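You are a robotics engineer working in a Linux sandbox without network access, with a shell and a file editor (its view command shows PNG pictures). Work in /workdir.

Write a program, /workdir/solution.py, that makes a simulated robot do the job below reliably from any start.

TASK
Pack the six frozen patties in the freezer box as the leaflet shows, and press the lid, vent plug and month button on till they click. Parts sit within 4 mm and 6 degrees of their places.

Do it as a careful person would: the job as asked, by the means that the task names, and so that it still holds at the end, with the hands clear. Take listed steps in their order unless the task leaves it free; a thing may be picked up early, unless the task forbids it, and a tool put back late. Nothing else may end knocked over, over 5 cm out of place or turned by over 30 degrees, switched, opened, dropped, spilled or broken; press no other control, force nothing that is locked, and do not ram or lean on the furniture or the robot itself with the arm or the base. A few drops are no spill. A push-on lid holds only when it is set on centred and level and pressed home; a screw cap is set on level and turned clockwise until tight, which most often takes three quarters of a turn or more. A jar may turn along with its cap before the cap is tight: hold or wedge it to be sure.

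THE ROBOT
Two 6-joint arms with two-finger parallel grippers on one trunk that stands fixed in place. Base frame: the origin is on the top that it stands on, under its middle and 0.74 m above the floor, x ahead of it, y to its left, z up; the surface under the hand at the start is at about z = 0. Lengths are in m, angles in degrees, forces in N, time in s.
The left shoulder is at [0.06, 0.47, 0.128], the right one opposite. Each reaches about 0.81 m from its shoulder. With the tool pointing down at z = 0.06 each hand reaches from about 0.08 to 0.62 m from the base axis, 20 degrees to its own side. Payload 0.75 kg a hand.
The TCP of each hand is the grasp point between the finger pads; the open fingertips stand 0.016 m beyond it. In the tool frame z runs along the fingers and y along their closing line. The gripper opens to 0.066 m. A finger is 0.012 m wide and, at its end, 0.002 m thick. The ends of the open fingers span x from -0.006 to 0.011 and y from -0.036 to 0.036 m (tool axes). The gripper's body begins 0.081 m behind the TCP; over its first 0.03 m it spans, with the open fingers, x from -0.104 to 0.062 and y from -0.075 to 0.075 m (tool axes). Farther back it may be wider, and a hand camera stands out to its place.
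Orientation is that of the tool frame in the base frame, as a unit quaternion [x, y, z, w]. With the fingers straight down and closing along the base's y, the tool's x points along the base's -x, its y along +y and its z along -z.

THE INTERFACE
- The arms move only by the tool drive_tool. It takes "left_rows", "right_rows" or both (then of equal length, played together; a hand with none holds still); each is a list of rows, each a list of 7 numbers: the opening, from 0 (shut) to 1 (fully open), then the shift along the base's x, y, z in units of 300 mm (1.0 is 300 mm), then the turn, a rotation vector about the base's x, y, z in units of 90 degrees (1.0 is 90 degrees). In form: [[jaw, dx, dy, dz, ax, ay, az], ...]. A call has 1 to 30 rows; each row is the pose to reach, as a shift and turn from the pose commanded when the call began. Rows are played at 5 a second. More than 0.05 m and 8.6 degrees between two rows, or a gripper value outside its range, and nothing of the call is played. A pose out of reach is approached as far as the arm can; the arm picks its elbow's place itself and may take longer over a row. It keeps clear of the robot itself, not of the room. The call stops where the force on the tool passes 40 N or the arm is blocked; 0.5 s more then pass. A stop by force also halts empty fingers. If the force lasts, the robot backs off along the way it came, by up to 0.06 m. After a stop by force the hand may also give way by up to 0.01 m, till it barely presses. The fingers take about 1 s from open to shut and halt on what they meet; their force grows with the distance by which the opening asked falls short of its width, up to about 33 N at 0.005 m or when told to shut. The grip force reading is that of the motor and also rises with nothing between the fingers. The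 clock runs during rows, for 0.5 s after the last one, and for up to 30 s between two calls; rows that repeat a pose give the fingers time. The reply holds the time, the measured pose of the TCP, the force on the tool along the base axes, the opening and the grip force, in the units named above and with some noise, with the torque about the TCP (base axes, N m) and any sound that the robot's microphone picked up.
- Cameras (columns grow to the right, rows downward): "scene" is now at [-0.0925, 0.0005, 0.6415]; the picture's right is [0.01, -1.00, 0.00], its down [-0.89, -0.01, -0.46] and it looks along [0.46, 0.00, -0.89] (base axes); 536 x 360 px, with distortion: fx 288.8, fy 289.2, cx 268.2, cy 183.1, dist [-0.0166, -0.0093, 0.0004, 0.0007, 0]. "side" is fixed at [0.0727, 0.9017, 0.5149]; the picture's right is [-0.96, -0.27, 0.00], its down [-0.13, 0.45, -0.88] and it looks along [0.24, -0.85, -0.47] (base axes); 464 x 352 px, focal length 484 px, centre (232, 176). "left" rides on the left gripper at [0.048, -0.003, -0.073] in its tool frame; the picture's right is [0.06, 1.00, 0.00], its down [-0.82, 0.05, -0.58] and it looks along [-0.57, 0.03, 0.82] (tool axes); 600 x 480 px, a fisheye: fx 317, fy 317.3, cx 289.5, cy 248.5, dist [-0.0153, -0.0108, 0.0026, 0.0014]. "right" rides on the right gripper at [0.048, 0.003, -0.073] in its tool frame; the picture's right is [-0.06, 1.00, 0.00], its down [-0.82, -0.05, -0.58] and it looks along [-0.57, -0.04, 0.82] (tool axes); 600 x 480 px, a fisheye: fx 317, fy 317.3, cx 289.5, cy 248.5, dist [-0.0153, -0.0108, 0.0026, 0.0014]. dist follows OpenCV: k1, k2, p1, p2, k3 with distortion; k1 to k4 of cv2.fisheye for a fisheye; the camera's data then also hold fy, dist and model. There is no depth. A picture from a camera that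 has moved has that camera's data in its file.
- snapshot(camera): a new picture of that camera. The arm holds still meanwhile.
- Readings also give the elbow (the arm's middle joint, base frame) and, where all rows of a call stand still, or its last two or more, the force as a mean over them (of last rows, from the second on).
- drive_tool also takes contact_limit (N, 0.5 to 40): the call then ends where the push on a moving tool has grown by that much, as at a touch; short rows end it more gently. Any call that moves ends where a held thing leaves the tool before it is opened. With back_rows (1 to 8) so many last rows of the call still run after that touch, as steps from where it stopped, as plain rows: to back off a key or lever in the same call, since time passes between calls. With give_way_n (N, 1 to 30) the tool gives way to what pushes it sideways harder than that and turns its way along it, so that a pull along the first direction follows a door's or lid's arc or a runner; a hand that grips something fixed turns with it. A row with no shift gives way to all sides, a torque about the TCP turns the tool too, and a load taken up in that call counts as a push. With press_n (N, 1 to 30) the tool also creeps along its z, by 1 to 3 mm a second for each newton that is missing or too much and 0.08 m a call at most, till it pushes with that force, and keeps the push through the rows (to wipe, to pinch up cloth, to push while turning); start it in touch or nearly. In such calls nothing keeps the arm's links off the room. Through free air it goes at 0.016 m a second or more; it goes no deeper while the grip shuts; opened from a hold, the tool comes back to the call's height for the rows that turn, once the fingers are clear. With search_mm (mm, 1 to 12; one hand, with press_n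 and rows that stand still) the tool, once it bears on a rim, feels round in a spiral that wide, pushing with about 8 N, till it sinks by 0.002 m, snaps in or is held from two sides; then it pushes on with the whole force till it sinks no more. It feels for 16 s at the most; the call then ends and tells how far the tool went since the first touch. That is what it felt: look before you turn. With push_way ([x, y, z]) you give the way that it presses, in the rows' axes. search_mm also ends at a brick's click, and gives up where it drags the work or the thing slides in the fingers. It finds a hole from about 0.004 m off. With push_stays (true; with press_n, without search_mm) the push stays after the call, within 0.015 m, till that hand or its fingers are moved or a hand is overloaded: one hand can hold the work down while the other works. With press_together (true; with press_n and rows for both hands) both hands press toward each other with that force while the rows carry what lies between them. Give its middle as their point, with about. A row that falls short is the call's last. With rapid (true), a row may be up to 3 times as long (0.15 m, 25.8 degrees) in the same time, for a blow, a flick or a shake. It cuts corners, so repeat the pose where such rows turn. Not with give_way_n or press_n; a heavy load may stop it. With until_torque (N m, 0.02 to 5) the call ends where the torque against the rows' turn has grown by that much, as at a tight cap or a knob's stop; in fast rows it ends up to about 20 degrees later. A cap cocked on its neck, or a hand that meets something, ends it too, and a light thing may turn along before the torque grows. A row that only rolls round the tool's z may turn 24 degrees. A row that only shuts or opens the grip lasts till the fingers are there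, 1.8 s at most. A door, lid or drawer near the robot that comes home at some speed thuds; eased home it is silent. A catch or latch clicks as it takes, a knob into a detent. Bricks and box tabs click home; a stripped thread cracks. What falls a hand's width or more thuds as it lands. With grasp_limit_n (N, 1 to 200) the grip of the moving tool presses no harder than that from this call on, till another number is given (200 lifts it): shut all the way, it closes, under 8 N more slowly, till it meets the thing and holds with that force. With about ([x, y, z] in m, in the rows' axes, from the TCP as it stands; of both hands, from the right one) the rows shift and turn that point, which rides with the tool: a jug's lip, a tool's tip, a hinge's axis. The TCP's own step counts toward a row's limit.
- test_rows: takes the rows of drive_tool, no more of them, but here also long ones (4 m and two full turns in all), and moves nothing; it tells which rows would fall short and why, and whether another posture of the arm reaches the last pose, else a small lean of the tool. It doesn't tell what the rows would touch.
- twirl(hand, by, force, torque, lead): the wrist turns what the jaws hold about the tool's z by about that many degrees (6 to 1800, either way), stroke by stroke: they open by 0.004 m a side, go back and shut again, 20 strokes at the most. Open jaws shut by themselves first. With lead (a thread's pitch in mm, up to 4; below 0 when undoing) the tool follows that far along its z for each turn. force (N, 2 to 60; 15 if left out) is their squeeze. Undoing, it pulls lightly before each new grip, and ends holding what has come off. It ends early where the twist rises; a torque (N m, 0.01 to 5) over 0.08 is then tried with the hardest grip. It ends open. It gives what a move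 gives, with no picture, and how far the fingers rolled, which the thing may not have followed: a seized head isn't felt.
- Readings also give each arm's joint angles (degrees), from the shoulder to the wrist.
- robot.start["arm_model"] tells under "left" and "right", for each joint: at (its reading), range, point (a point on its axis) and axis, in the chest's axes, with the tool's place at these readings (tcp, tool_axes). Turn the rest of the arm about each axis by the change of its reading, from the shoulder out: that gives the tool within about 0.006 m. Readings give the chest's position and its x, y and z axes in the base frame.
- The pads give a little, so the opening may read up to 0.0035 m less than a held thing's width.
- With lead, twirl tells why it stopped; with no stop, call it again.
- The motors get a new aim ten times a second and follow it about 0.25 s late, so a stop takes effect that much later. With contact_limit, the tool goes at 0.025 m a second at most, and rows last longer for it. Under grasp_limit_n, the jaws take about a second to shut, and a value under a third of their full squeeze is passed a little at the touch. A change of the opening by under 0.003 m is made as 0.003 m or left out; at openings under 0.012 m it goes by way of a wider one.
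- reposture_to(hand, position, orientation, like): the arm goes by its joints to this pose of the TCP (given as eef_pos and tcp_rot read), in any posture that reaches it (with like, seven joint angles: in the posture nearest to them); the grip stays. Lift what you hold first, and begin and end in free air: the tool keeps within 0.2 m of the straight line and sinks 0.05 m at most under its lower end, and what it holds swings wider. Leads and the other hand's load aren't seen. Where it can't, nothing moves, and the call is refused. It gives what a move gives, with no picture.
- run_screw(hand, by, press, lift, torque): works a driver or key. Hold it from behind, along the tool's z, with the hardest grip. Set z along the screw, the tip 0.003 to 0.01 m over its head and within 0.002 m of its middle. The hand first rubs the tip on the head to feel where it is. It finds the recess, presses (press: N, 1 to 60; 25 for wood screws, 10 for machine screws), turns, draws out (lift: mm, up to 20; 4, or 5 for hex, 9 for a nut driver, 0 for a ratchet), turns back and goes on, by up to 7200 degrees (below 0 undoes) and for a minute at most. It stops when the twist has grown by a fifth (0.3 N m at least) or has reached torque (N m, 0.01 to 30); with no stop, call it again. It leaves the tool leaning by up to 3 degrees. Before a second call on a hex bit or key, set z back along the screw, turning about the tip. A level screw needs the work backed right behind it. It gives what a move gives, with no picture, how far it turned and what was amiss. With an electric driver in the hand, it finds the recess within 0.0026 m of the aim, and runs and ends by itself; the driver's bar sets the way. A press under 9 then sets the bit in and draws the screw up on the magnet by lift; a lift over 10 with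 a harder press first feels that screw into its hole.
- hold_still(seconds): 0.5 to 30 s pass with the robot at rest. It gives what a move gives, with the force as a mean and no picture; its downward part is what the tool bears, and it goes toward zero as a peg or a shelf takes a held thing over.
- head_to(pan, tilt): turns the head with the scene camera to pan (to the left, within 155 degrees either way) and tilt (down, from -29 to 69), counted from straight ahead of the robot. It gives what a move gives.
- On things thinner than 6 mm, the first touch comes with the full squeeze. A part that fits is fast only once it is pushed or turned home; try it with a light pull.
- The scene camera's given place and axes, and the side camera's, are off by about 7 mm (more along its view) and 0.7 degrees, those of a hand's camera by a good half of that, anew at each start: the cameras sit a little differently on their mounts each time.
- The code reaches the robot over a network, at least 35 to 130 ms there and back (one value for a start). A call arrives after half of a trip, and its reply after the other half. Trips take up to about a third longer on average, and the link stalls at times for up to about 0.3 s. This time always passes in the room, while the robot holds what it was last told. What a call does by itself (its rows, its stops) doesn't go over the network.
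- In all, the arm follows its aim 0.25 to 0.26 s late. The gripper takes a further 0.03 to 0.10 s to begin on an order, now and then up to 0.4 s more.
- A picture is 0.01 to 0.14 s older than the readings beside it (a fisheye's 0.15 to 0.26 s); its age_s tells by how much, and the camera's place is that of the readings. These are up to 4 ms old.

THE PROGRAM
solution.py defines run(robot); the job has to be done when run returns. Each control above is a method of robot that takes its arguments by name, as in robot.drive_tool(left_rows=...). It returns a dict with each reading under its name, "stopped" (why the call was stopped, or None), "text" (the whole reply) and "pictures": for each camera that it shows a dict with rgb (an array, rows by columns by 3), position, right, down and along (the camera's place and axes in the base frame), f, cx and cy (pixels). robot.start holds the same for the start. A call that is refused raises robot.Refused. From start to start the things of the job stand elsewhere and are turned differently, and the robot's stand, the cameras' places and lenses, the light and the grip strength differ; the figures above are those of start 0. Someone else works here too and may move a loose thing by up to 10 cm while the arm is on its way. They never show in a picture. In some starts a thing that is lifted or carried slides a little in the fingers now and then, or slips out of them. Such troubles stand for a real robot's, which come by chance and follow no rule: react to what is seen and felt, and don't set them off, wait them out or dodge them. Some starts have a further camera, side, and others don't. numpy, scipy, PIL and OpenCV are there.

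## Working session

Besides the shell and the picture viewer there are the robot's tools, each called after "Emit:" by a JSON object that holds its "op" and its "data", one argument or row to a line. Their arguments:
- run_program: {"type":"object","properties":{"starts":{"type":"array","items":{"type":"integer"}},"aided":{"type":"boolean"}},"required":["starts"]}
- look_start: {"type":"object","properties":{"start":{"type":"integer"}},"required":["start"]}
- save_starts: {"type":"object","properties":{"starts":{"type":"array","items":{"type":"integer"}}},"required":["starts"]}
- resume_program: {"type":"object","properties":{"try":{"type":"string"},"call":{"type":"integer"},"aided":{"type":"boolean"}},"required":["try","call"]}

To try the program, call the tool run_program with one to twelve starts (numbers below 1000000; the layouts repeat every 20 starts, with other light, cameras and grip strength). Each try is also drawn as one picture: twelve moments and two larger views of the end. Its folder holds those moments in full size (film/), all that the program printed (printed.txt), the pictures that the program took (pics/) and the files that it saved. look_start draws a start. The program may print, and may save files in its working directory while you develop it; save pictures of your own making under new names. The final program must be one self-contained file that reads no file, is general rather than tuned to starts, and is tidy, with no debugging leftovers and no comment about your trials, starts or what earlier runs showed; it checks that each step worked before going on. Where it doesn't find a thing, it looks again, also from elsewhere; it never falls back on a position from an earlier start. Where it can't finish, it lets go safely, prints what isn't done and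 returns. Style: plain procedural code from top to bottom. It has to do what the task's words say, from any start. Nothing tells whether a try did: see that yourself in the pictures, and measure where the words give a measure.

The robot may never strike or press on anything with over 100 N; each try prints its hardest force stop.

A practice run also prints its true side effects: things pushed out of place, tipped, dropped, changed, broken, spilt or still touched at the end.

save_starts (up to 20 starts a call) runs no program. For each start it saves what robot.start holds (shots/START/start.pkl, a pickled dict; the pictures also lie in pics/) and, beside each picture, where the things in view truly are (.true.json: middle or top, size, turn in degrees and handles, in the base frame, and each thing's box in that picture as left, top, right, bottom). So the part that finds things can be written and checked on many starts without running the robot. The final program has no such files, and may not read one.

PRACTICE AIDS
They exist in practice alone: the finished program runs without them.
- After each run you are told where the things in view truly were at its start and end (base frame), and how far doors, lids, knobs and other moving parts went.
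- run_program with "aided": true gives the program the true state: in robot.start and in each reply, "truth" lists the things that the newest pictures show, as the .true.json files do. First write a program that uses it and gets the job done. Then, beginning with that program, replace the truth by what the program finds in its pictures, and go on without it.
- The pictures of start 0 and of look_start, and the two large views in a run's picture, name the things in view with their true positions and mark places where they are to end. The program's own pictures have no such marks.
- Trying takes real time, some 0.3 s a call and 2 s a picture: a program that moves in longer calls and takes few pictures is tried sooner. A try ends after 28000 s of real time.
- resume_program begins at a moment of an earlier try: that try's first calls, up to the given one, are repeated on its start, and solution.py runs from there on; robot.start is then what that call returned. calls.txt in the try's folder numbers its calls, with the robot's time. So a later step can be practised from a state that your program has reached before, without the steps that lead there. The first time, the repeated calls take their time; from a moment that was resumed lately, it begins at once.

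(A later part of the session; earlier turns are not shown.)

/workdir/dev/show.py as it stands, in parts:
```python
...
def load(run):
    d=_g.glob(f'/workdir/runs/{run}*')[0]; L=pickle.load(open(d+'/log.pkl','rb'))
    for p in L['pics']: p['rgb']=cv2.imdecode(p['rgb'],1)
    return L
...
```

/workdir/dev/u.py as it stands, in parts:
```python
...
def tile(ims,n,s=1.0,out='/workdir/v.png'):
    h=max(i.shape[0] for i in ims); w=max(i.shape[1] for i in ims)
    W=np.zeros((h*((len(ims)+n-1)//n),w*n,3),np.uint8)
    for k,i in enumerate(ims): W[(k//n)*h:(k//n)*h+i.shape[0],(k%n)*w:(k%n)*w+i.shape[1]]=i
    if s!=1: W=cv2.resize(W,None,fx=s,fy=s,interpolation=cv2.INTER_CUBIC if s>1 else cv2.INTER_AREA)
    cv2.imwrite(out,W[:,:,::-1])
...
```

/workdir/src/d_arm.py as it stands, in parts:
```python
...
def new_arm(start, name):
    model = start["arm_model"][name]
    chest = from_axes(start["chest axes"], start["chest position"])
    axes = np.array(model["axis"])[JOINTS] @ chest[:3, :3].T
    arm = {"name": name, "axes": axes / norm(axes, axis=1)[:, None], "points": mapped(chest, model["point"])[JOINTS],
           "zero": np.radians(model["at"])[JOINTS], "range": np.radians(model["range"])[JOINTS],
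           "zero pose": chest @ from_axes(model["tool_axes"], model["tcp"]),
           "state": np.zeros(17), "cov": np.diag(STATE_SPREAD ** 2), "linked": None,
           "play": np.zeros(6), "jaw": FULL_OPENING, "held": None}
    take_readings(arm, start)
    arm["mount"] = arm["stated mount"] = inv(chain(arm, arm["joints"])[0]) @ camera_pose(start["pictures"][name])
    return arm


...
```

```bash
cd /workdir; cat dev/u.py; cat dev/vis0.py; cat layouts.txt | head -80; ls shots/0 shots/0/pics; cat shots/0/pics/000_scene.true.json | head -c 3000
```

```text
import pickle,cv2,numpy as np,glob,os,json
from scipy.spatial.transform import Rotation as Rot
def L(run,n): return pickle.load(open(f'/workdir/runs/{run}/{n}.pkl','rb'))
def pic(r): return list(r['pictures'].values())[0]
def gam(im,g=0.6): return (255*(im/255.)**g).astype(np.uint8)
def tile(ims,n,s=1.0,out='/workdir/v.png'):
    h=max(i.shape[0] for i in ims); w=max(i.shape[1] for i in ims)
    W=np.zeros((h*((len(ims)+n-1)//n),w*n,3),np.uint8)
    for k,i in enumerate(ims): W[(k//n)*h:(k//n)*h+i.shape[0],(k%n)*w:(k%n)*w+i.shape[1]]=i
    if s!=1: W=cv2.resize(W,None,fx=s,fy=s,interpolation=cv2.INTER_CUBIC if s>1 else cv2.INTER_AREA)
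    cv2.imwrite(out,W[:,:,::-1])
def camT(p):
    R=np.array([p['right'],p['down'],p['along']]).T
    U,_,V=np.linalg.svd(R); T=np.eye(4); T[:3,:3]=U@V; T[:3,3]=p['position']; return T
def toolT(r,h):
    T=np.eye(4); T[:3,:3]=Rot.from_quat(r[h+'_tcp_rot']).as_matrix(); T[:3,3]=r[h+'_eef_pos']; return T
def app(T,P): return np.asarray(P)@T[:3,:3].T+T[:3,3]
inv=np.linalg.inv
def proj(p,P):
    x,y,z=P[...,0],P[...,1],P[...,2]
    k=p.get('dist',[0]*5)
    if p.get('model')=='fisheye':
        r=np.hypot(x,y)+1e-12; t=np.arctan2(r,z); t2=t*t
        d=t*(1+t2*(k[0]+t2*(k[1]+t2*(k[2]+t2*k[3]))))/r
        a,b=x*d,y*d
    else:
        a,b=x/z,y/z; r2=a*a+b*b; g=1+r2*(k[0]+r2*(k[1]+r2*k[4]))
        a,b=a*g+2*k[2]*a*b+k[3]*(r2+2*a*a),b*g+k[2]*(r2+2*b*b)+2*k[3]*a*b
    return np.stack([p['f']*a+p['cx'],p.get('fy',p['f'])*b+p['cy']],-1)
def rect(p,Tco,o,ax,ay,nx,ny,res):
    g=np.array(o)+np.arange(nx)[None,:,None]*res*np.array(ax)+np.arange(ny)[:,None,None]*res*np.array(ay)
    uv=proj(p,app(Tco,g)).astype(np.float32)
    return cv2.remap(p['rgb'],uv[...,0],uv[...,1],cv2.INTER_CUBIC)
def grid(im,step,col=(0,255,0)):
    im=im.copy()
    im[::step,::2]=col; im[::2,::step]=col
    return im
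def unproj(p,uv):
    uv=np.asarray(uv,float); a=(uv[...,0]-p['cx'])/p['f']; b=(uv[...,1]-p['cy'])/p.get('fy',p['f']); k=p.get('dist',[0]*5)
    if p.get('model')=='fisheye':
        d=np.hypot(a,b)+1e-12; t=d.copy()
        for _ in range(6): t2=t*t; t=d/(1+t2*(k[0]+t2*(k[1]+t2*(k[2]+t2*k[3]))))
        return np.stack([a/d*np.sin(t),b/d*np.sin(t),np.cos(t)],-1)
    v=np.stack([a,b,np.ones_like(a)],-1)
    for _ in range(6):
        e=uv-proj(p,v); v[...,0]+=e[...,0]/p['f']; v[...,1]+=e[...,1]/p['f']
    return v/np.linalg.norm(v,axis=-1,keepdims=True)
def samp(im,uv): return cv2.remap(im,uv[...,0].astype(np.float32),uv[...,1].astype(np.float32),cv2.INTER_LINEAR,borderMode=cv2.BORDER_REPLICATE)
import sys; sys.path.insert(0,'/workdir/dev')
from u import *
from scipy.spatial import ConvexHull
np.set_printoptions(suppress=True,linewidth=170)
UP=np.array([0,0,1.])
def frame(p=(0,0,0),yaw=0):
    T=np.eye(4); T[:3,:3]=Rot.from_euler('z',yaw,degrees=True).as_matrix(); T[:3,3]=p; return T
def twist(d):
    T=np.eye(4); T[:3,:3]=Rot.from_rotvec(d[3:6]).as_matrix(); T[:3,3]=d[:3]; return T
def untwist(T): return np.r_[T[:3,3],Rot.from_matrix(T[:3,:3]).as_rotvec()]
def hull(P): return np.unique(np.round(ConvexHull(P).equations,7),axis=0)
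def block(x0,x1,y0,y1,z0,z1): return hull(np.array([[x,y,z] for x in (x0,x1) for y in (y0,y1) for z in (z0,z1)]))
def hits(H,eye,P,far=0.985):
    a=H[:,:3]@eye+H[:,3]; b=(P-eye)@H[:,:3].T
    t=-a/np.where(abs(b)<1e-12,1e-12,b)
    return np.maximum(np.where(b<0,t,-9).max(1),0)<np.minimum(np.where(b>=0,t,99).min(1),far)
def fingers(w,m=0.0015):
    o=[]
    for s in (1,-1):
        for P in ([[.008,0,.016],[-.0023,0,.016],[.008,.002,.016],[-.0023,.002,.016],[-.0207,.005,-.035],[-.0207,.02,-.035],[.0136,.0163,-.015],[.0136,0,-.015],[.016,0,-.035],[.016,.02,-.035]],
                  [[x,y,z] for x,z in [(.016,-.026),(.027,-.036),(.029,-.046),(.024,-.085),(-.028,-.085),(-.028,-.048),(-.0207,-.035)] for y in (.003,.023)]):
            H=hull((np.array(P)+[0,w/2,0])*[1,s,1]); H[:,3]-=m; o.append(H)
    o.append(block(-.11,.028,-.09,.09,-.12,-.079))
    return o
def seg(a,b,n1,n2,kind,step=.004,trim=.003):
    a,b=np.array(a,float),np.array(b,float); Ln=np.linalg.norm(b-a); n=max(2,int((Ln-2*trim)/step+0.4137)+1)
    t=np.linspace(trim/Ln,1-trim/Ln,n)[:,None]
    return np.c_[a+(b-a)*t,np.tile(np.r_[n1,n2,kind],(n,1))]
def rect4(cx,cy,hx,hy,z,n1,kind,step=.004,trim=.003):
    o=[]
    for s in (1,-1):
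        o.append(seg([cx+s*hx,cy-hy,z],[cx+s*hx,cy+hy,z],n1,[s,0,0],kind,step,trim))
        o.append(seg([cx-hx,cy+s*hy,z],[cx+hx,cy+s*hy,z],n1,[0,s,0],kind,step,trim))
    return np.vstack(o)
def uprights(cx,cy,hx,hy,z0,z1,kind,step=.004,trim=.003):
    return np.vstack([seg([cx+a*hx,cy+b*hy,z0],[cx+a*hx,cy+b*hy,z1],[a,0,0],[0,b,0],kind,step,trim) for a in (1,-1) for b in (1,-1)])
def ring(cx,cy,r,z,n1,kind,n=36):
    a=np.arange(n)*2*np.pi/n; d=np.c_[np.cos(a),np.sin(a),0*a]
    return np.c_[d*r+[cx,cy,z],np.tile(n1,(n,1)),d,np.full(n,kind)]
# kind: rgb weights, shape(0 step,1 valley,2 any), silhouette only, level, sigma
KINDS={0:((0,0,1),0,1,.25,.5),1:((.33,.33,.33),1,0,.04,1.2),2:((-1,0,1),0,1,.3,.5),3:((1,0,-1),0,0,.4,.4),4:((-.6,0,1),0,1,.06,.6),5:((.33,.33,.33),0,0,.1,1.),6:((-.33,-.33,-.33),0,0,.4,.5),7:((-.33,-.33,-.33),1,0,.04,.8)}
def visible(p,Tco,E,own,hide):
    eye=inv(Tco)[:3,3]; v=eye-E[:,:3]
    f1=(v*E[:,3:6]).sum(1)>0; f2=(v*E[:,6:9]).sum(1)>0
    sil=np.array([KINDS[int(k)][2] for k in E[:,9]])>0
    ok=np.where(sil,f1!=f2,f1)
    for H in own: ok&=~hits(H,eye,E[:,:3])
    Pc=app(Tco,E[:,:3])
    for Tcx,Hs in hide:
        Ti=inv(Tcx); Q=app(Ti,Pc)
        for H in Hs: ok&=~hits(H,Ti[:3,3],Q,1.0)
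    uv=proj(p,Pc); h,w=p['rgb'].shape[:2]
    ok&=(uv[:,0]>4)&(uv[:,0]<w-5)&(uv[:,1]>4)&(uv[:,1]<h-5)
    if p.get('model')=='fisheye': ok&=np.hypot(uv[:,0]-p['cx'],uv[:,1]-p['cy'])<315
    return ok
def geom(p,Tco,E):
    P=E[:,:3]; f=lambda X:proj(p,app(Tco,X)); uv=f(P)
    t=f(P+np.cross(E[:,3:6],E[:,6:9])*1e-5)-uv; t/=np.linalg.norm(t,axis=1)[:,None]+1e-12
    n=np.c_[-t[:,1],t[:,0]]
    sil=np.array([KINDS[int(k)][2] for k in E[:,9]])[:,None]
    n*=np.sign(((f(P+(E[:,3:6]*sil+E[:,6:9])*1e-5)-uv)*n).sum(1))[:,None]
    G=np.stack([(f(P+a*1e-5)-uv)*1e5 for a in np.eye(3)],-1)
    J=np.concatenate([G,np.cross(P[:,None,:],G)],-1)
    return uv,n,J
def prep(p):
    if 'b' not in p: p['b']=cv2.GaussianBlur(p['rgb'].astype(np.float32),(0,0),.7)
    return p['b']
def profiles(p,uv,n,kinds,R,ds=.5):
    b=prep(p); s=np.arange(-R-2.5,R+2.51,ds); t=np.c_[-n[:,1],n[:,0]]
    U=uv[:,None]+s[None,:,None]*n[:,None]
    C=sum(samp(b,U+a*t[:,None]) for a in (-2,-.7,.7,2))/4
    W=np.array([KINDS[int(k)][0] for k in kinds]); sh=np.array([KINDS[int(k)][1] for k in kinds])[:,None]; lev=np.array([KINDS[int(k)][3] for k in kinds])[:,None]
    c=(C*W[:,None]).sum(2); m=C.mean(2)
    k=int(2.5/ds); h=int(1.5/ds); N=len(s); sl=lambda a,o:a[:,k+o:N-k+o]
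    norm=np.maximum(sl(m,-k),sl(m,k))+15
    r=np.where(sh==0,sl(c,-h)-sl(c,h),np.minimum(sl(c,-k),sl(c,k))-sl(c,0))
    pk=np.zeros_like(r); i=(r[:,1:-1]>=r[:,:-2])&(r[:,1:-1]>r[:,2:])
    q=np.maximum(r/norm/lev,0); pk[:,1:-1]=i*(q*q/(1+q*q))[:,1:-1]
    off=np.zeros_like(r); off[:,1:-1]=np.clip(.5*(r[:,:-2]-r[:,2:])/np.minimum(r[:,:-2]-2*r[:,1:-1]+r[:,2:],-1e-6),-.5,.5)*ds
    return s[k:N-k]+off,pk
def coarse(p,Tco,E,span,turn,step):
    uv,n,J=geom(p,Tco,E); b=cv2.GaussianBlur(prep(p),(0,0),2.0)
    g=np.arange(-span,span+1e-9,step); D=np.stack(np.meshgrid(g,g,np.radians(turn)),-1).reshape(-1,3)
    U=uv[None]+np.einsum('nij,hj->hni',J[:,:,[0,1,5]],D)
    W=np.array([KINDS[int(k)][0] for k in E[:,9]],np.float32); lev=np.array([KINDS[int(k)][3] for k in E[:,9]])
    a,c=samp(b,U-3*n),samp(b,U+3*n)
    q=np.maximum(((a-c)*W).sum(2)/(np.maximum(a.mean(2),c.mean(2))+15)/lev,0)
    sc=(q*q/(1+q*q)).mean(1); d=D[sc.argmax()]
    return Tco@twist([d[0],d[1],0,0,0,d[2]])
def fit(p,Tco,E,own,hide,sig,scales=(6,4,2.5,1.5,1,1)):
    T0=Tco.copy(); Wp=np.diag(1/np.array(sig)**2)
    for sc in scales:
        e=E[visible(p,Tco,E,own,hide)]
        if len(e)<6: return Tco,None
        uv,n,J=geom(p,Tco,e); Jn=np.einsum('ni,nij->nj',n,J)
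        s,pk=profiles(p,uv,n,e[:,9],int(3*sc+1)); d=np.zeros(6); d0=untwist(inv(T0)@Tco)
        sg=np.array([KINDS[int(k)][4] for k in e[:,9]])
        for _ in range(4):
            w=pk*np.exp(-.5*((s-(Jn@d)[:,None])/sc)**2); W=w.sum(1); y=(w*s).sum(1)/(W+1e-9)
            c=W/(W+.3)/(sg**2+(sc*.4)**2)/4
            A=Jn.T@(Jn*c[:,None])+Wp; d=np.linalg.solve(A,Jn.T@(c*y)-Wp@d0)
        Tco=Tco@twist(d)
    return Tco,dict(e=e,uv=uv+n*y[:,None],n=n,w=W/(W+.3),res=y-Jn@d,cov=inv(A),score=np.minimum(W,1).mean())
def overlay(p,info,Tco,s=2,g=.7):
    im=cv2.resize(gam(p['rgb'],g),None,fx=s,fy=s,interpolation=cv2.INTER_CUBIC)
    if info:
        for u,w in zip(proj(p,app(Tco,info['e'][:,:3])),info['w']): cv2.circle(im,tuple(np.round(u*s+(s-1)/2).astype(int)),1,(0,255,0) if w>.4 else (255,0,255),-1)
    return im
def finger_edges(w):
    o=[]
    for s in (1,-1):
        m=np.array([1,s,1]); f=lambda P:(np.array(P)+[0,w/2,0])*m
        for a,b,out,st,tr in [([.008,0,.016],[-.0023,0,.016],[0,-1,1],.0013,.0015),([-.0023,0,.016],[-.0207,.0051,-.035],[-1,-1,0],.002,.003),([.008,.0008,.016],[.0136,.0163,-.015],[0,1,1],.0016,.002)]:
            t=f(b)-f(a); out=np.array(out)*m; t/=np.linalg.norm(t); out=out-t*(out@t); out/=np.linalg.norm(out); n1=np.cross(t,out)
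            n1*=np.sign(n1@(np.array([.048,0,-.073])-f(a)))
            o.append(seg(f(a),f(b),n1,out,6,st,tr))
    return np.vstack(o)
def mount(p,Tct,w):
    E=finger_edges(w); uv,n,J=geom(p,Tct,E)
    G=np.stack(np.meshgrid(np.arange(-.014,.0141,.001),np.arange(-.012,.0121,.001),np.arange(-.02,.0201,.002)),-1).reshape(-1,1,3)
    U=proj(p,app(Tct,E[None,::3,:3]+G)); b=np.log(cv2.GaussianBlur(prep(p).mean(2),(0,0),2)+10); n=n[::3]
    sc=np.clip(samp(b,U+4*n)-samp(b,U-4*n),0,1).mean(1)
    return fit(p,Tct@frame(G[sc.argmax(),0]),E,[],[],[.01]*3+[.001]*3,(3,2,1.5,1,1))
RACK=dict(hx=.0815,hy=.0505,t=.003,post=.008,H=.022,rx=.043,rr=.031,rz=.005,fx=.004,fy=.027,fz=.020)
def rack_model(q=RACK):
    E=[rect4(0,0,q['hx'],q['hy'],q['t'],UP,0,trim=.01),rect4(0,0,q['hx'],q['hy'],0,-UP,0,trim=.01),rect4(0,0,q['fx'],q['fy'],q['fz'],UP,5,trim=.002)]
    own=[block(-q['fx'],q['fx'],-q['fy'],q['fy'],0,q['fz'])]
    h=q['post']/2
    for a in (1,-1):
        E.append(ring(a*q['rx'],0,q['rr'],q['rz'],UP,1))
        for b in (1,-1):
            cx,cy=a*(q['hx']-h),b*(q['hy']-h)
            E+=[rect4(cx,cy,h,h,q['H'],UP,0,trim=.002),uprights(cx,cy,h,h,.004,q['H'],0)]
            own.append(block(cx-h,cx+h,cy-h,cy+h,0,q['H']))
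    return np.vstack(E),own
LID=dict(hx=.09,hy=.059,t=.011,xr=-.055,rr=.016,xy=.052,ry=.022)
def lid_model(q=LID):
    return np.vstack([rect4(0,0,q['hx'],q['hy'],q['t'],UP,2),rect4(0,0,q['hx'],q['hy'],0,-UP,2),ring(q['xr'],0,q['rr'],q['t'],UP,3,24),ring(q['xy'],0,q['ry'],q['t'],UP,3,24)]),[block(-.007,.007,-.025,.025,0,.029)]
BOX=dict(hx=.086,hy=.055,H=.073,fx=.083,fy=.052,fz=.003)
def box_model(q=BOX):
    return np.vstack([rect4(0,0,q['hx'],q['hy'],q['H'],UP,4,trim=.006),rect4(0,0,q['hx'],q['hy'],0,-UP,4,trim=.006),uprights(0,0,q['hx']-.001,q['hy']-.001,0,q['H'],4),rect4(0,0,q['fx'],q['fy'],q['fz'],UP,7,trim=.006)]),[]
--- 0
   freezer box [0.317, -0.007, 0.037] [0.172, 0.11, 0.073] 12.0 [0.0, 0.073] []
   patty rack [0.345, 0.358, 0.015] [0.163, 0.101, 0.022] -90.0 [0.004, 0.026] []
   frozen patty [0.282, 0.219, 0.012] [0.054, 0.053, 0.016] -90.0 [0.004, 0.02] []
   frozen patty [0.382, 0.219, 0.012] [0.054, 0.053, 0.016] 40.0 [0.004, 0.02] []
   patty rack [0.482, 0.358, 0.015] [0.163, 0.101, 0.022] -90.0 [0.004, 0.026] []
   frozen patty [0.482, 0.219, 0.012] [0.054, 0.053, 0.016] -20.0 [0.004, 0.02] []
   frozen patty [0.282, -0.219, 0.012] [0.054, 0.053, 0.016] 110.0 [0.004, 0.02] []
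   patty rack [0.341, -0.358, 0.015] [0.163, 0.101, 0.022] -90.0 [0.004, 0.026] []
   frozen patty [0.382, -0.219, 0.012] [0.054, 0.053, 0.016] 50.0 [0.004, 0.02] []
   frozen patty [0.482, -0.219, 0.012] [0.054, 0.053, 0.016] -180.0 [0.004, 0.02] []
   freezer box lid [0.48, -0.351, 0.019] [0.18, 0.118, 0.029] -90.0 [0.004, 0.033] []
   vent plug [0.152, 0.235, 0.007] [0.024, 0.024, 0.014] -84.0 [0.0, 0.015] []
   month button [0.037, -0.278, 0.007] [0.036, 0.036, 0.014] 132.0 [0.0, 0.015] []
   red tray [0.382, -0.315, 0.006] [0.27, 0.33, 0.012] -90.0 [0.0, 0.012] []
   black tray [0.382, 0.315, 0.006] [0.27, 0.33, 0.012] -90.0 [0.0, 0.012] []
   freezer box leaflet [0.643, 0.0, 0.133] [0.42, 0.193, 0.265] -90.0 [0.0, 0.265] []
--- 1
   freezer box [0.335, 0.017, 0.037] [0.172, 0.11, 0.073] 137.0 [0.0, 0.073] []
   patty rack [0.295, 0.408, 0.015] [0.163, 0.101, 0.022] -90.0 [0.004, 0.026] []
   frozen patty [0.232, 0.269, 0.012] [0.054, 0.053, 0.016] -90.0 [0.004, 0.02] []
   frozen patty [0.332, 0.269, 0.012] [0.054, 0.053, 0.016] 40.0 [0.004, 0.02] []
   patty rack [0.432, 0.408, 0.015] [0.163, 0.101, 0.022] -90.0 [0.004, 0.026] []
   frozen patty [0.432, 0.269, 0.012] [0.054, 0.053, 0.016] -20.0 [0.004, 0.02] []
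   frozen patty [0.232, -0.169, 0.012] [0.054, 0.053, 0.016] 110.0 [0.004, 0.02] []
   patty rack [0.291, -0.308, 0.015] [0.163, 0.101, 0.022] -90.0 [0.004, 0.026] []
   frozen patty [0.332, -0.169, 0.012] [0.054, 0.053, 0.016] 50.0 [0.004, 0.02] []
   frozen patty [0.432, -0.169, 0.012] [0.054, 0.053, 0.016] -180.0 [0.004, 0.02] []
   freezer box lid [0.43, -0.301, 0.019] [0.18, 0.118, 0.029] -90.0 [0.004, 0.033] []
   vent plug [0.072, 0.282, 0.007] [0.024, 0.024, 0.014] -40.0 [0.0, 0.015] []
   month button [0.028, -0.241, 0.007] [0.036, 0.036, 0.014] -112.0 [0.0, 0.015] []
   red tray [0.332, -0.265, 0.006] [0.27, 0.33, 0.012] -90.0 [0.0, 0.012] []
   freezer box leaflet [0.593, 0.05, 0.133] [0.42, 0.193, 0.265] -90.0 [0.0, 0.265] []
   black tray [0.332, 0.365, 0.006] [0.27, 0.33, 0.012] -90.0 [0.0, 0.012] []
--- 2
   freezer box [0.209, 0.017, 0.037] [0.172, 0.11, 0.073] -8.0 [0.0, 0.073] []
   patty rack [0.295, 0.408, 0.015] [0.163, 0.101, 0.022] -90.0 [0.004, 0.026] []
   frozen patty [0.232, 0.269, 0.012] [0.054, 0.053, 0.016] -90.0 [0.004, 0.02] []
   frozen patty [0.332, 0.269, 0.012] [0.054, 0.053, 0.016] 40.0 [0.004, 0.02] []
   patty rack [0.432, 0.408, 0.015] [0.163, 0.101, 0.022] -90.0 [0.004, 0.026] []
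   frozen patty [0.432, 0.269, 0.012] [0.054, 0.053, 0.016] -20.0 [0.004, 0.02] []
   frozen patty [0.232, -0.169, 0.012] [0.054, 0.053, 0.016] 110.0 [0.004, 0.02] []
   patty rack [0.291, -0.308, 0.015] [0.163, 0.101, 0.022] -90.0 [0.004, 0.026] []
   frozen patty [0.332, -0.169, 0.012] [0.054, 0.053, 0.016] 50.0 [0.004, 0.02] []
   frozen patty [0.432, -0.169, 0.012] [0.054, 0.053, 0.016] -180.0 [0.004, 0.02] []
   freezer box lid [0.43, -0.301, 0.019] [0.18, 0.118, 0.029] -90.0 [0.004, 0.033] []
   vent plug [0.134, 0.306, 0.007] [0.024, 0.024, 0.014] 125.0 [0.0, 0.015] []
   month button [0.082, -0.28, 0.007] [0.036, 0.036, 0.014] -146.0 [0.0, 0.015] []
   red tray [0.332, -0.265, 0.006] [0.27, 0.33, 0.012] -90.0 [0.0, 0.012] []
   freezer box leaflet [0.593, 0.05, 0.133] [0.42, 0.193, 0.265] -90.0 [0.0, 0.265] []
   black tray [0.332, 0.365, 0.006] [0.27, 0.33, 0.012] -90.0 [0.0, 0.012] []
--- 3
   freezer box [0.265, 0.182, 0.037] [0.172, 0.11, 0.073] 43.0 [0.0, 0.073] []
   patty rack [0.294, 0.505, 0.015] [0.163, 0.101, 0.022] -90.0 [0.004, 0.026] []
   frozen patty [0.231, 0.365, 0.012] [0.054, 0.053, 0.016] -90.0 [0.004, 0.02] []
   frozen patty [0.331, 0.366, 0.012] [0.054, 0.053, 0.016] 40.0 [0.004, 0.02] []
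   patty rack [0.431, 0.505, 0.015] [0.163, 0.101, 0.022] -90.0 [0.004, 0.026] []
   frozen patty [0.431, 0.366, 0.012] [0.054, 0.053, 0.016] -20.0 [0.004, 0.02] []
   frozen patty [0.233, -0.073, 0.012] [0.054, 0.053, 0.016] 110.0 [0.004, 0.02] []
   patty rack [0.293, -0.211, 0.015] [0.163, 0.101, 0.022] -90.0 [0.004, 0.026] []
   frozen patty [0.333, -0.072, 0.012] [0.054, 0.053, 0.016] 50.0 [0.004, 0.02] []
   frozen patty [0.433, -0.072, 0.012] [0.054, 0.053, 0.016] -180.0 [0.004, 0.02] []
   freezer box lid [0.432, -0.204, 0.019] [0.18, 0.118, 0.029] -90.0 [0.004, 0.033] []
   vent plug [0.204, 0.421, 0.011] [0.024, 0.024, 0.014] -54.0 [0.004, 0.019] []
   month button [0.192, -0.256, 0.011] [0.036, 0.036, 0.014] -129.0 [0.004, 0.019] []
   red tray [0.334, -0.168, 0.006] [0.27, 0.33, 0.012] -90.0 [0.0, 0.012] []
   freezer box leaflet [0.594, 0.148, 0.133] [0.42, 0.193, 0.265] -90.0 [0.0, 0.265] []
   black tray [0.331, 0.462, 0.006] [0.27, 0.33, 0.012] -90.0 [0.0, 0.012] []
--- 4
   freezer box [0.337, 0.061, 0.037] [0.172, 0.11, 0.073] -164.0 [0.0, 0.073] []
   patty rack [0.345, 0.458, 0.015] [0.163, 0.101, 0.022] -90.0 [0.004, 0.026] []
   frozen patty [0.282, 0.319, 0.012] [0.054, 0.053, 0.016] -90.0 [0.004, 0.02] []
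   frozen patty [0.382, 0.319, 0.012] [0.054, 0.053, 0.016] 40.0 [0.004, 0.02] []
   patty rack [0.482, 0.458, 0.015] [0.163, 0.101, 0.022] -90.0 [0.004, 0.026] []
   frozen patty [0.482, 0.319, 0.012] [0.054, 0.053, 0.016] -20.0 [0.004, 0.02] []
   frozen patty [0.282, -0.119, 0.012] [0.054, 0.053, 0.016] 110.0 [0.004, 0.02] []
   patty rack [0.341, -0.258, 0.015] [0.163, 0.101, 0.022] -90.0 [0.004, 0.026] []
   frozen patty [0.382, -0.119, 0.012] [0.054, 0.053, 0.016] 50.0 [0.004, 0.02] []
   frozen patty [0.482, -0.119, 0.012] [0.054, 0.053, 0.016] -180.0 [0.004, 0.02] []
   freezer box lid [0.48, -0.251, 0.019] [0.18, 0.118, 0.029] -90.0 [0.004, 0.033] []
shots/0:
pics
start.pkl

shots/0/pics:
000_left.json
000_left.png
000_left.true.json
000_right.json
000_right.png
000_right.true.json
000_scene.json
000_scene.png
000_scene.true.json
000_side.json
000_side.png
000_side.true.json
{"time_s": 0.0, "things": [{"name": "freezer box", "centre": [0.317, -0.007, 0.037], "size": [0.172, 0.11, 0.073], "yaw": 12.0, "tilt": 0, "foot_top_z": [0.0, 0.073], "box": [246, 113, 304, 191]}, {"name": "patty rack", "centre": [0.345, 0.358, 0.015], "size": [0.163, 0.101, 0.022], "yaw": -90.0, "tilt": 0, "foot_top_z": [0.004, 0.026], "box": [99, 128, 171, 165]}, {"name": "frozen patty", "centre": [0.282, 0.219, 0.012], "size": [0.054, 0.053, 0.016], "yaw": -90.0, "tilt": 0, "foot_top_z": [0.004, 0.02], "box": [174, 157, 196, 178]}, {"name": "frozen patty", "centre": [0.382, 0.219, 0.012], "size": [0.054, 0.053, 0.016], "yaw": 40.0, "tilt": 0, "foot_top_z": [0.004, 0.02], "box": [180, 127, 201, 145]}, {"name": "patty rack", "centre": [0.482, 0.358, 0.015], "size": [0.163, 0.101, 0.022], "yaw": -90.0, "tilt": 0, "foot_top_z": [0.004, 0.026], "box": [114, 92, 179, 124]}, {"name": "frozen patty",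 "centre": [0.482, 0.219, 0.012], "size": [0.054, 0.053, 0.016], "yaw": -20.0, "tilt": 0, "foot_top_z": [0.004, 0.02], "box": [185, 99, 205, 117]}, {"name": "frozen patty", "centre": [0.282, -0.219, 0.012], "size": [0.054, 0.053, 0.016], "yaw": 110.0, "tilt": 0, "foot_top_z": [0.004, 0.02], "box": [345, 159, 367, 180]}, {"name": "patty rack", "centre": [0.341, -0.358, 0.015], "size": [0.163, 0.101, 0.022], "yaw": -90.0, "tilt": 0, "foot_top_z": [0.004, 0.026], "box": [372, 132, 444, 169]}, {"name": "frozen patty", "centre": [0.382, -0.219, 0.012], "size": [0.054, 0.053, 0.016], "yaw": 50.0, "tilt": 0, "foot_top_z": [0.004, 0.02], "box": [341, 128, 362, 147]}, {"name": "frozen patty", "centre": [0.482, -0.219, 0.012], "size": [0.054, 0.053, 0.016], "yaw": -180.0, "tilt": 0, "foot_top_z": [0.004, 0.02], "box": [337, 101, 357, 118]}, {"name": "freezer box lid", "centre": [0.48, -0.351, 0.019], "size": [0.18, 0.118, 0.029], "yaw": -90.0, "tilt": 0, "foot_top_z": [0.004, 0.033], "box": [359, 94, 430, 129]}, {"name": "vent plug", "centre": [0.152, 0.235, 0.007], "size": [0.024, 0.024, 0.014], "yaw": -84.0, "tilt": 0, "foot_top_z": [0.0, 0.015], "box": [165, 210, 177, 222]}, {"name": "month button", "centre": [0.037, -0.278, 0.007], "size": [0.036, 0.036, 0.014], "yaw": 132.0, "tilt": 0, "foot_top_z": [0.0, 0.015], "box": [388, 259, 408, 278]}, {"name": "red tray", "centre": [0.382, -0.315, 0.006], "size": [0.27, 0.33, 0.012], "yaw": -90.0, "tilt": 0, "foot_top_z": [0.0, 0.012], "box": [331, 92, 453, 194]}, {"name": "black tray", "centre": [0.382, 0.315, 0.006], "size": [0.27, 0.33, 0.012], "yaw": -90.0, "tilt": 0, "foot_top_z": [0.0, 0.012], "box": [91, 92, 211, 193]}, {"name": "freezer box leaflet", "centre": [0.643, 0.0, 0.133], "size": [0.42, 0.193, 0.265], "yaw": -90.0, "tilt":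 0, "foot_top_z": [0.0, 0.265], "box": [194, -7, 355, 95]}]}
```

View /workdir/start0/pics/000_scene.png

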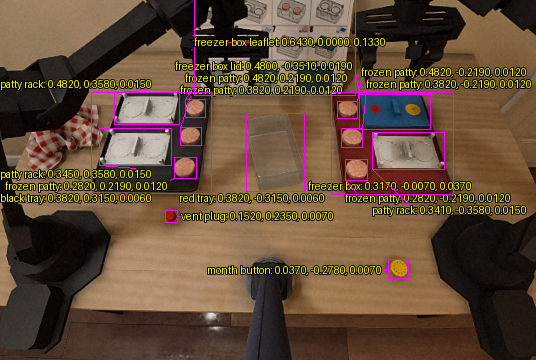

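```bash
cd /workdir; cat > dev/t2.py <<'E'
import sys; sys.path.insert(0,'/workdir/dev')
from u import *
ims=[]
for i in range(20):
    s=pickle.load(open(f'shots/{i}/start.pkl','rb')); im=s['pictures']['scene']['rgb'].copy(); cv2.putText(im,str(i),(4,22),0,.7,(255,255,0),2); ims.append(im)
    print(i,list(s['pictures']),s['head pan, tilt'],np.round(s['pictures']['scene']['position'],3),s['left_eef_pos'],s['right_eef_pos'], s['chest position'])
tile(ims,4,.9)
E
python3 dev/t2.py
```

```text
0 ['scene', 'right', 'left', 'side'] [0.4, 62.5] [-0.092  0.     0.642] [0.3438, 0.0782, 0.2292] [0.2948, -0.1947, 0.2981] [0.0002, 0.0002, 0.1278]
1 ['scene', 'right', 'left', 'side'] [3.4, 64.3] [-0.095  0.004  0.639] [0.3471, 0.0589, 0.2286] [0.2983, -0.1884, 0.2585] [0.0002, -0.0, 0.1281]
2 ['scene', 'right', 'left', 'side'] [7.6, 56.7] [-0.086  0.01   0.649] [0.3429, 0.0795, 0.2292] [0.3599, -0.2089, 0.2301] [-0.0001, 0.0001, 0.1279]
3 ['scene', 'right', 'left', 'side'] [14.3, 58.4] [-0.09   0.018  0.646] [0.278, 0.2196, 0.3117] [0.2818, -0.0596, 0.2627] [0.0002, 0.0, 0.1282]
4 ['scene', 'right', 'left', 'side'] [0.8, 54.2] [-0.082  0.001  0.652] [0.3202, 0.1482, 0.2303] [0.329, -0.1256, 0.2539] [0.0001, -0.0, 0.128]
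5 ['scene', 'right', 'left', 'side'] [14.4, 56.3] [-0.087  0.019  0.649] [0.2801, 0.2165, 0.3139] [0.3472, -0.0631, 0.2285] [-0.0001, 0.0, 0.1279]
6 ['scene', 'right', 'left', 'side'] [-0.2, 56.3] [-0.085 -0.     0.649] [0.3419, 0.0826, 0.229] [0.3106, -0.1682, 0.2748] [-0.0001, 0.0001, 0.1279]
7 ['scene', 'right', 'left', 'side'] [-0.3, 61.2] [-0.091 -0.     0.643] [0.3432, 0.0799, 0.229] [0.3163, -0.2736, 0.3116] [0.0001, -0.0001, 0.128]
8 ['scene', 'right', 'left', 'side'] [2.8, 51.7] [-0.08   0.004  0.655] [0.2886, 0.0094, 0.2288] [0.3872, -0.3415, 0.2577] [0.0, 0.0001, 0.1282]
9 ['scene', 'right', 'left', 'side'] [12.5, 58.5] [-0.089  0.016  0.646] [0.3352, 0.2493, 0.2307] [0.3507, -0.0428, 0.2317] [-0.0001, -0.0, 0.128]
10 ['scene', 'right', 'left', 'side'] [5.8, 62.4] [-0.093  0.007  0.642] [0.3367, 0.1045, 0.2293] [0.285, -0.209, 0.3139] [-0.0001, -0.0, 0.1281]
11 ['scene', 'right', 'left', 'side'] [13.1, 60.3] [-0.091  0.016  0.644] [0.3246, 0.1375, 0.2298] [0.331, -0.1205, 0.2297] [0.0001, 0.0001, 0.1278]
12 ['scene', 'right', 'left', 'side'] [9.3, 61.3] [-0.092  0.011  0.643] [0.3351, 0.1094, 0.2292] [0.3238, -0.1396, 0.2299] [-0.0, 0.0001, 0.128]
13 ['scene', 'right', 'left', 'side'] [-0.2, 55.4] [-0.084 -0.     0.65 ] [0.3227, 0.1421, 0.2294] [0.3306, -0.1233, 0.2297] [0.0, -0.0, 0.128]
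14 ['scene', 'right', 'left', 'side'] [-2.0, 63.5] [-0.094 -0.002  0.64 ] [0.2877, 0.012, 0.2289] [0.3195, -0.2696, 0.2856] [0.0, -0.0001, 0.1279]
15 ['scene', 'right', 'left', 'side'] [14.8, 58.9] [-0.09   0.018  0.645] [0.3209, 0.1477, 0.2838] [0.2712, -0.0992, 0.2812] [-0.0001, -0.0, 0.1281]
16 ['scene', 'right', 'left', 'side'] [-5.5, 62.6] [-0.093 -0.007  0.641] [0.349, 0.0526, 0.2285] [0.3396, -0.2422, 0.2304] [-0.0, -0.0001, 0.1279]
17 ['scene', 'right', 'left', 'side'] [7.4, 57.6] [-0.087  0.009  0.648] [0.3082, 0.1734, 0.2651] [0.3258, -0.1352, 0.2295] [0.0001, 0.0, 0.1281]
18 ['scene', 'right', 'left', 'side'] [5.2, 62.9] [-0.093  0.006  0.641] [0.3327, 0.1174, 0.2678] [0.3231, -0.1409, 0.2298] [-0.0, 0.0001, 0.128]
19 ['scene', 'right', 'left', 'side'] [12.2, 63.0] [-0.095  0.014  0.641] [0.3247, 0.1373, 0.2299] [0.3244, -0.1389, 0.23] [0.0002, 0.0002, 0.128]
```

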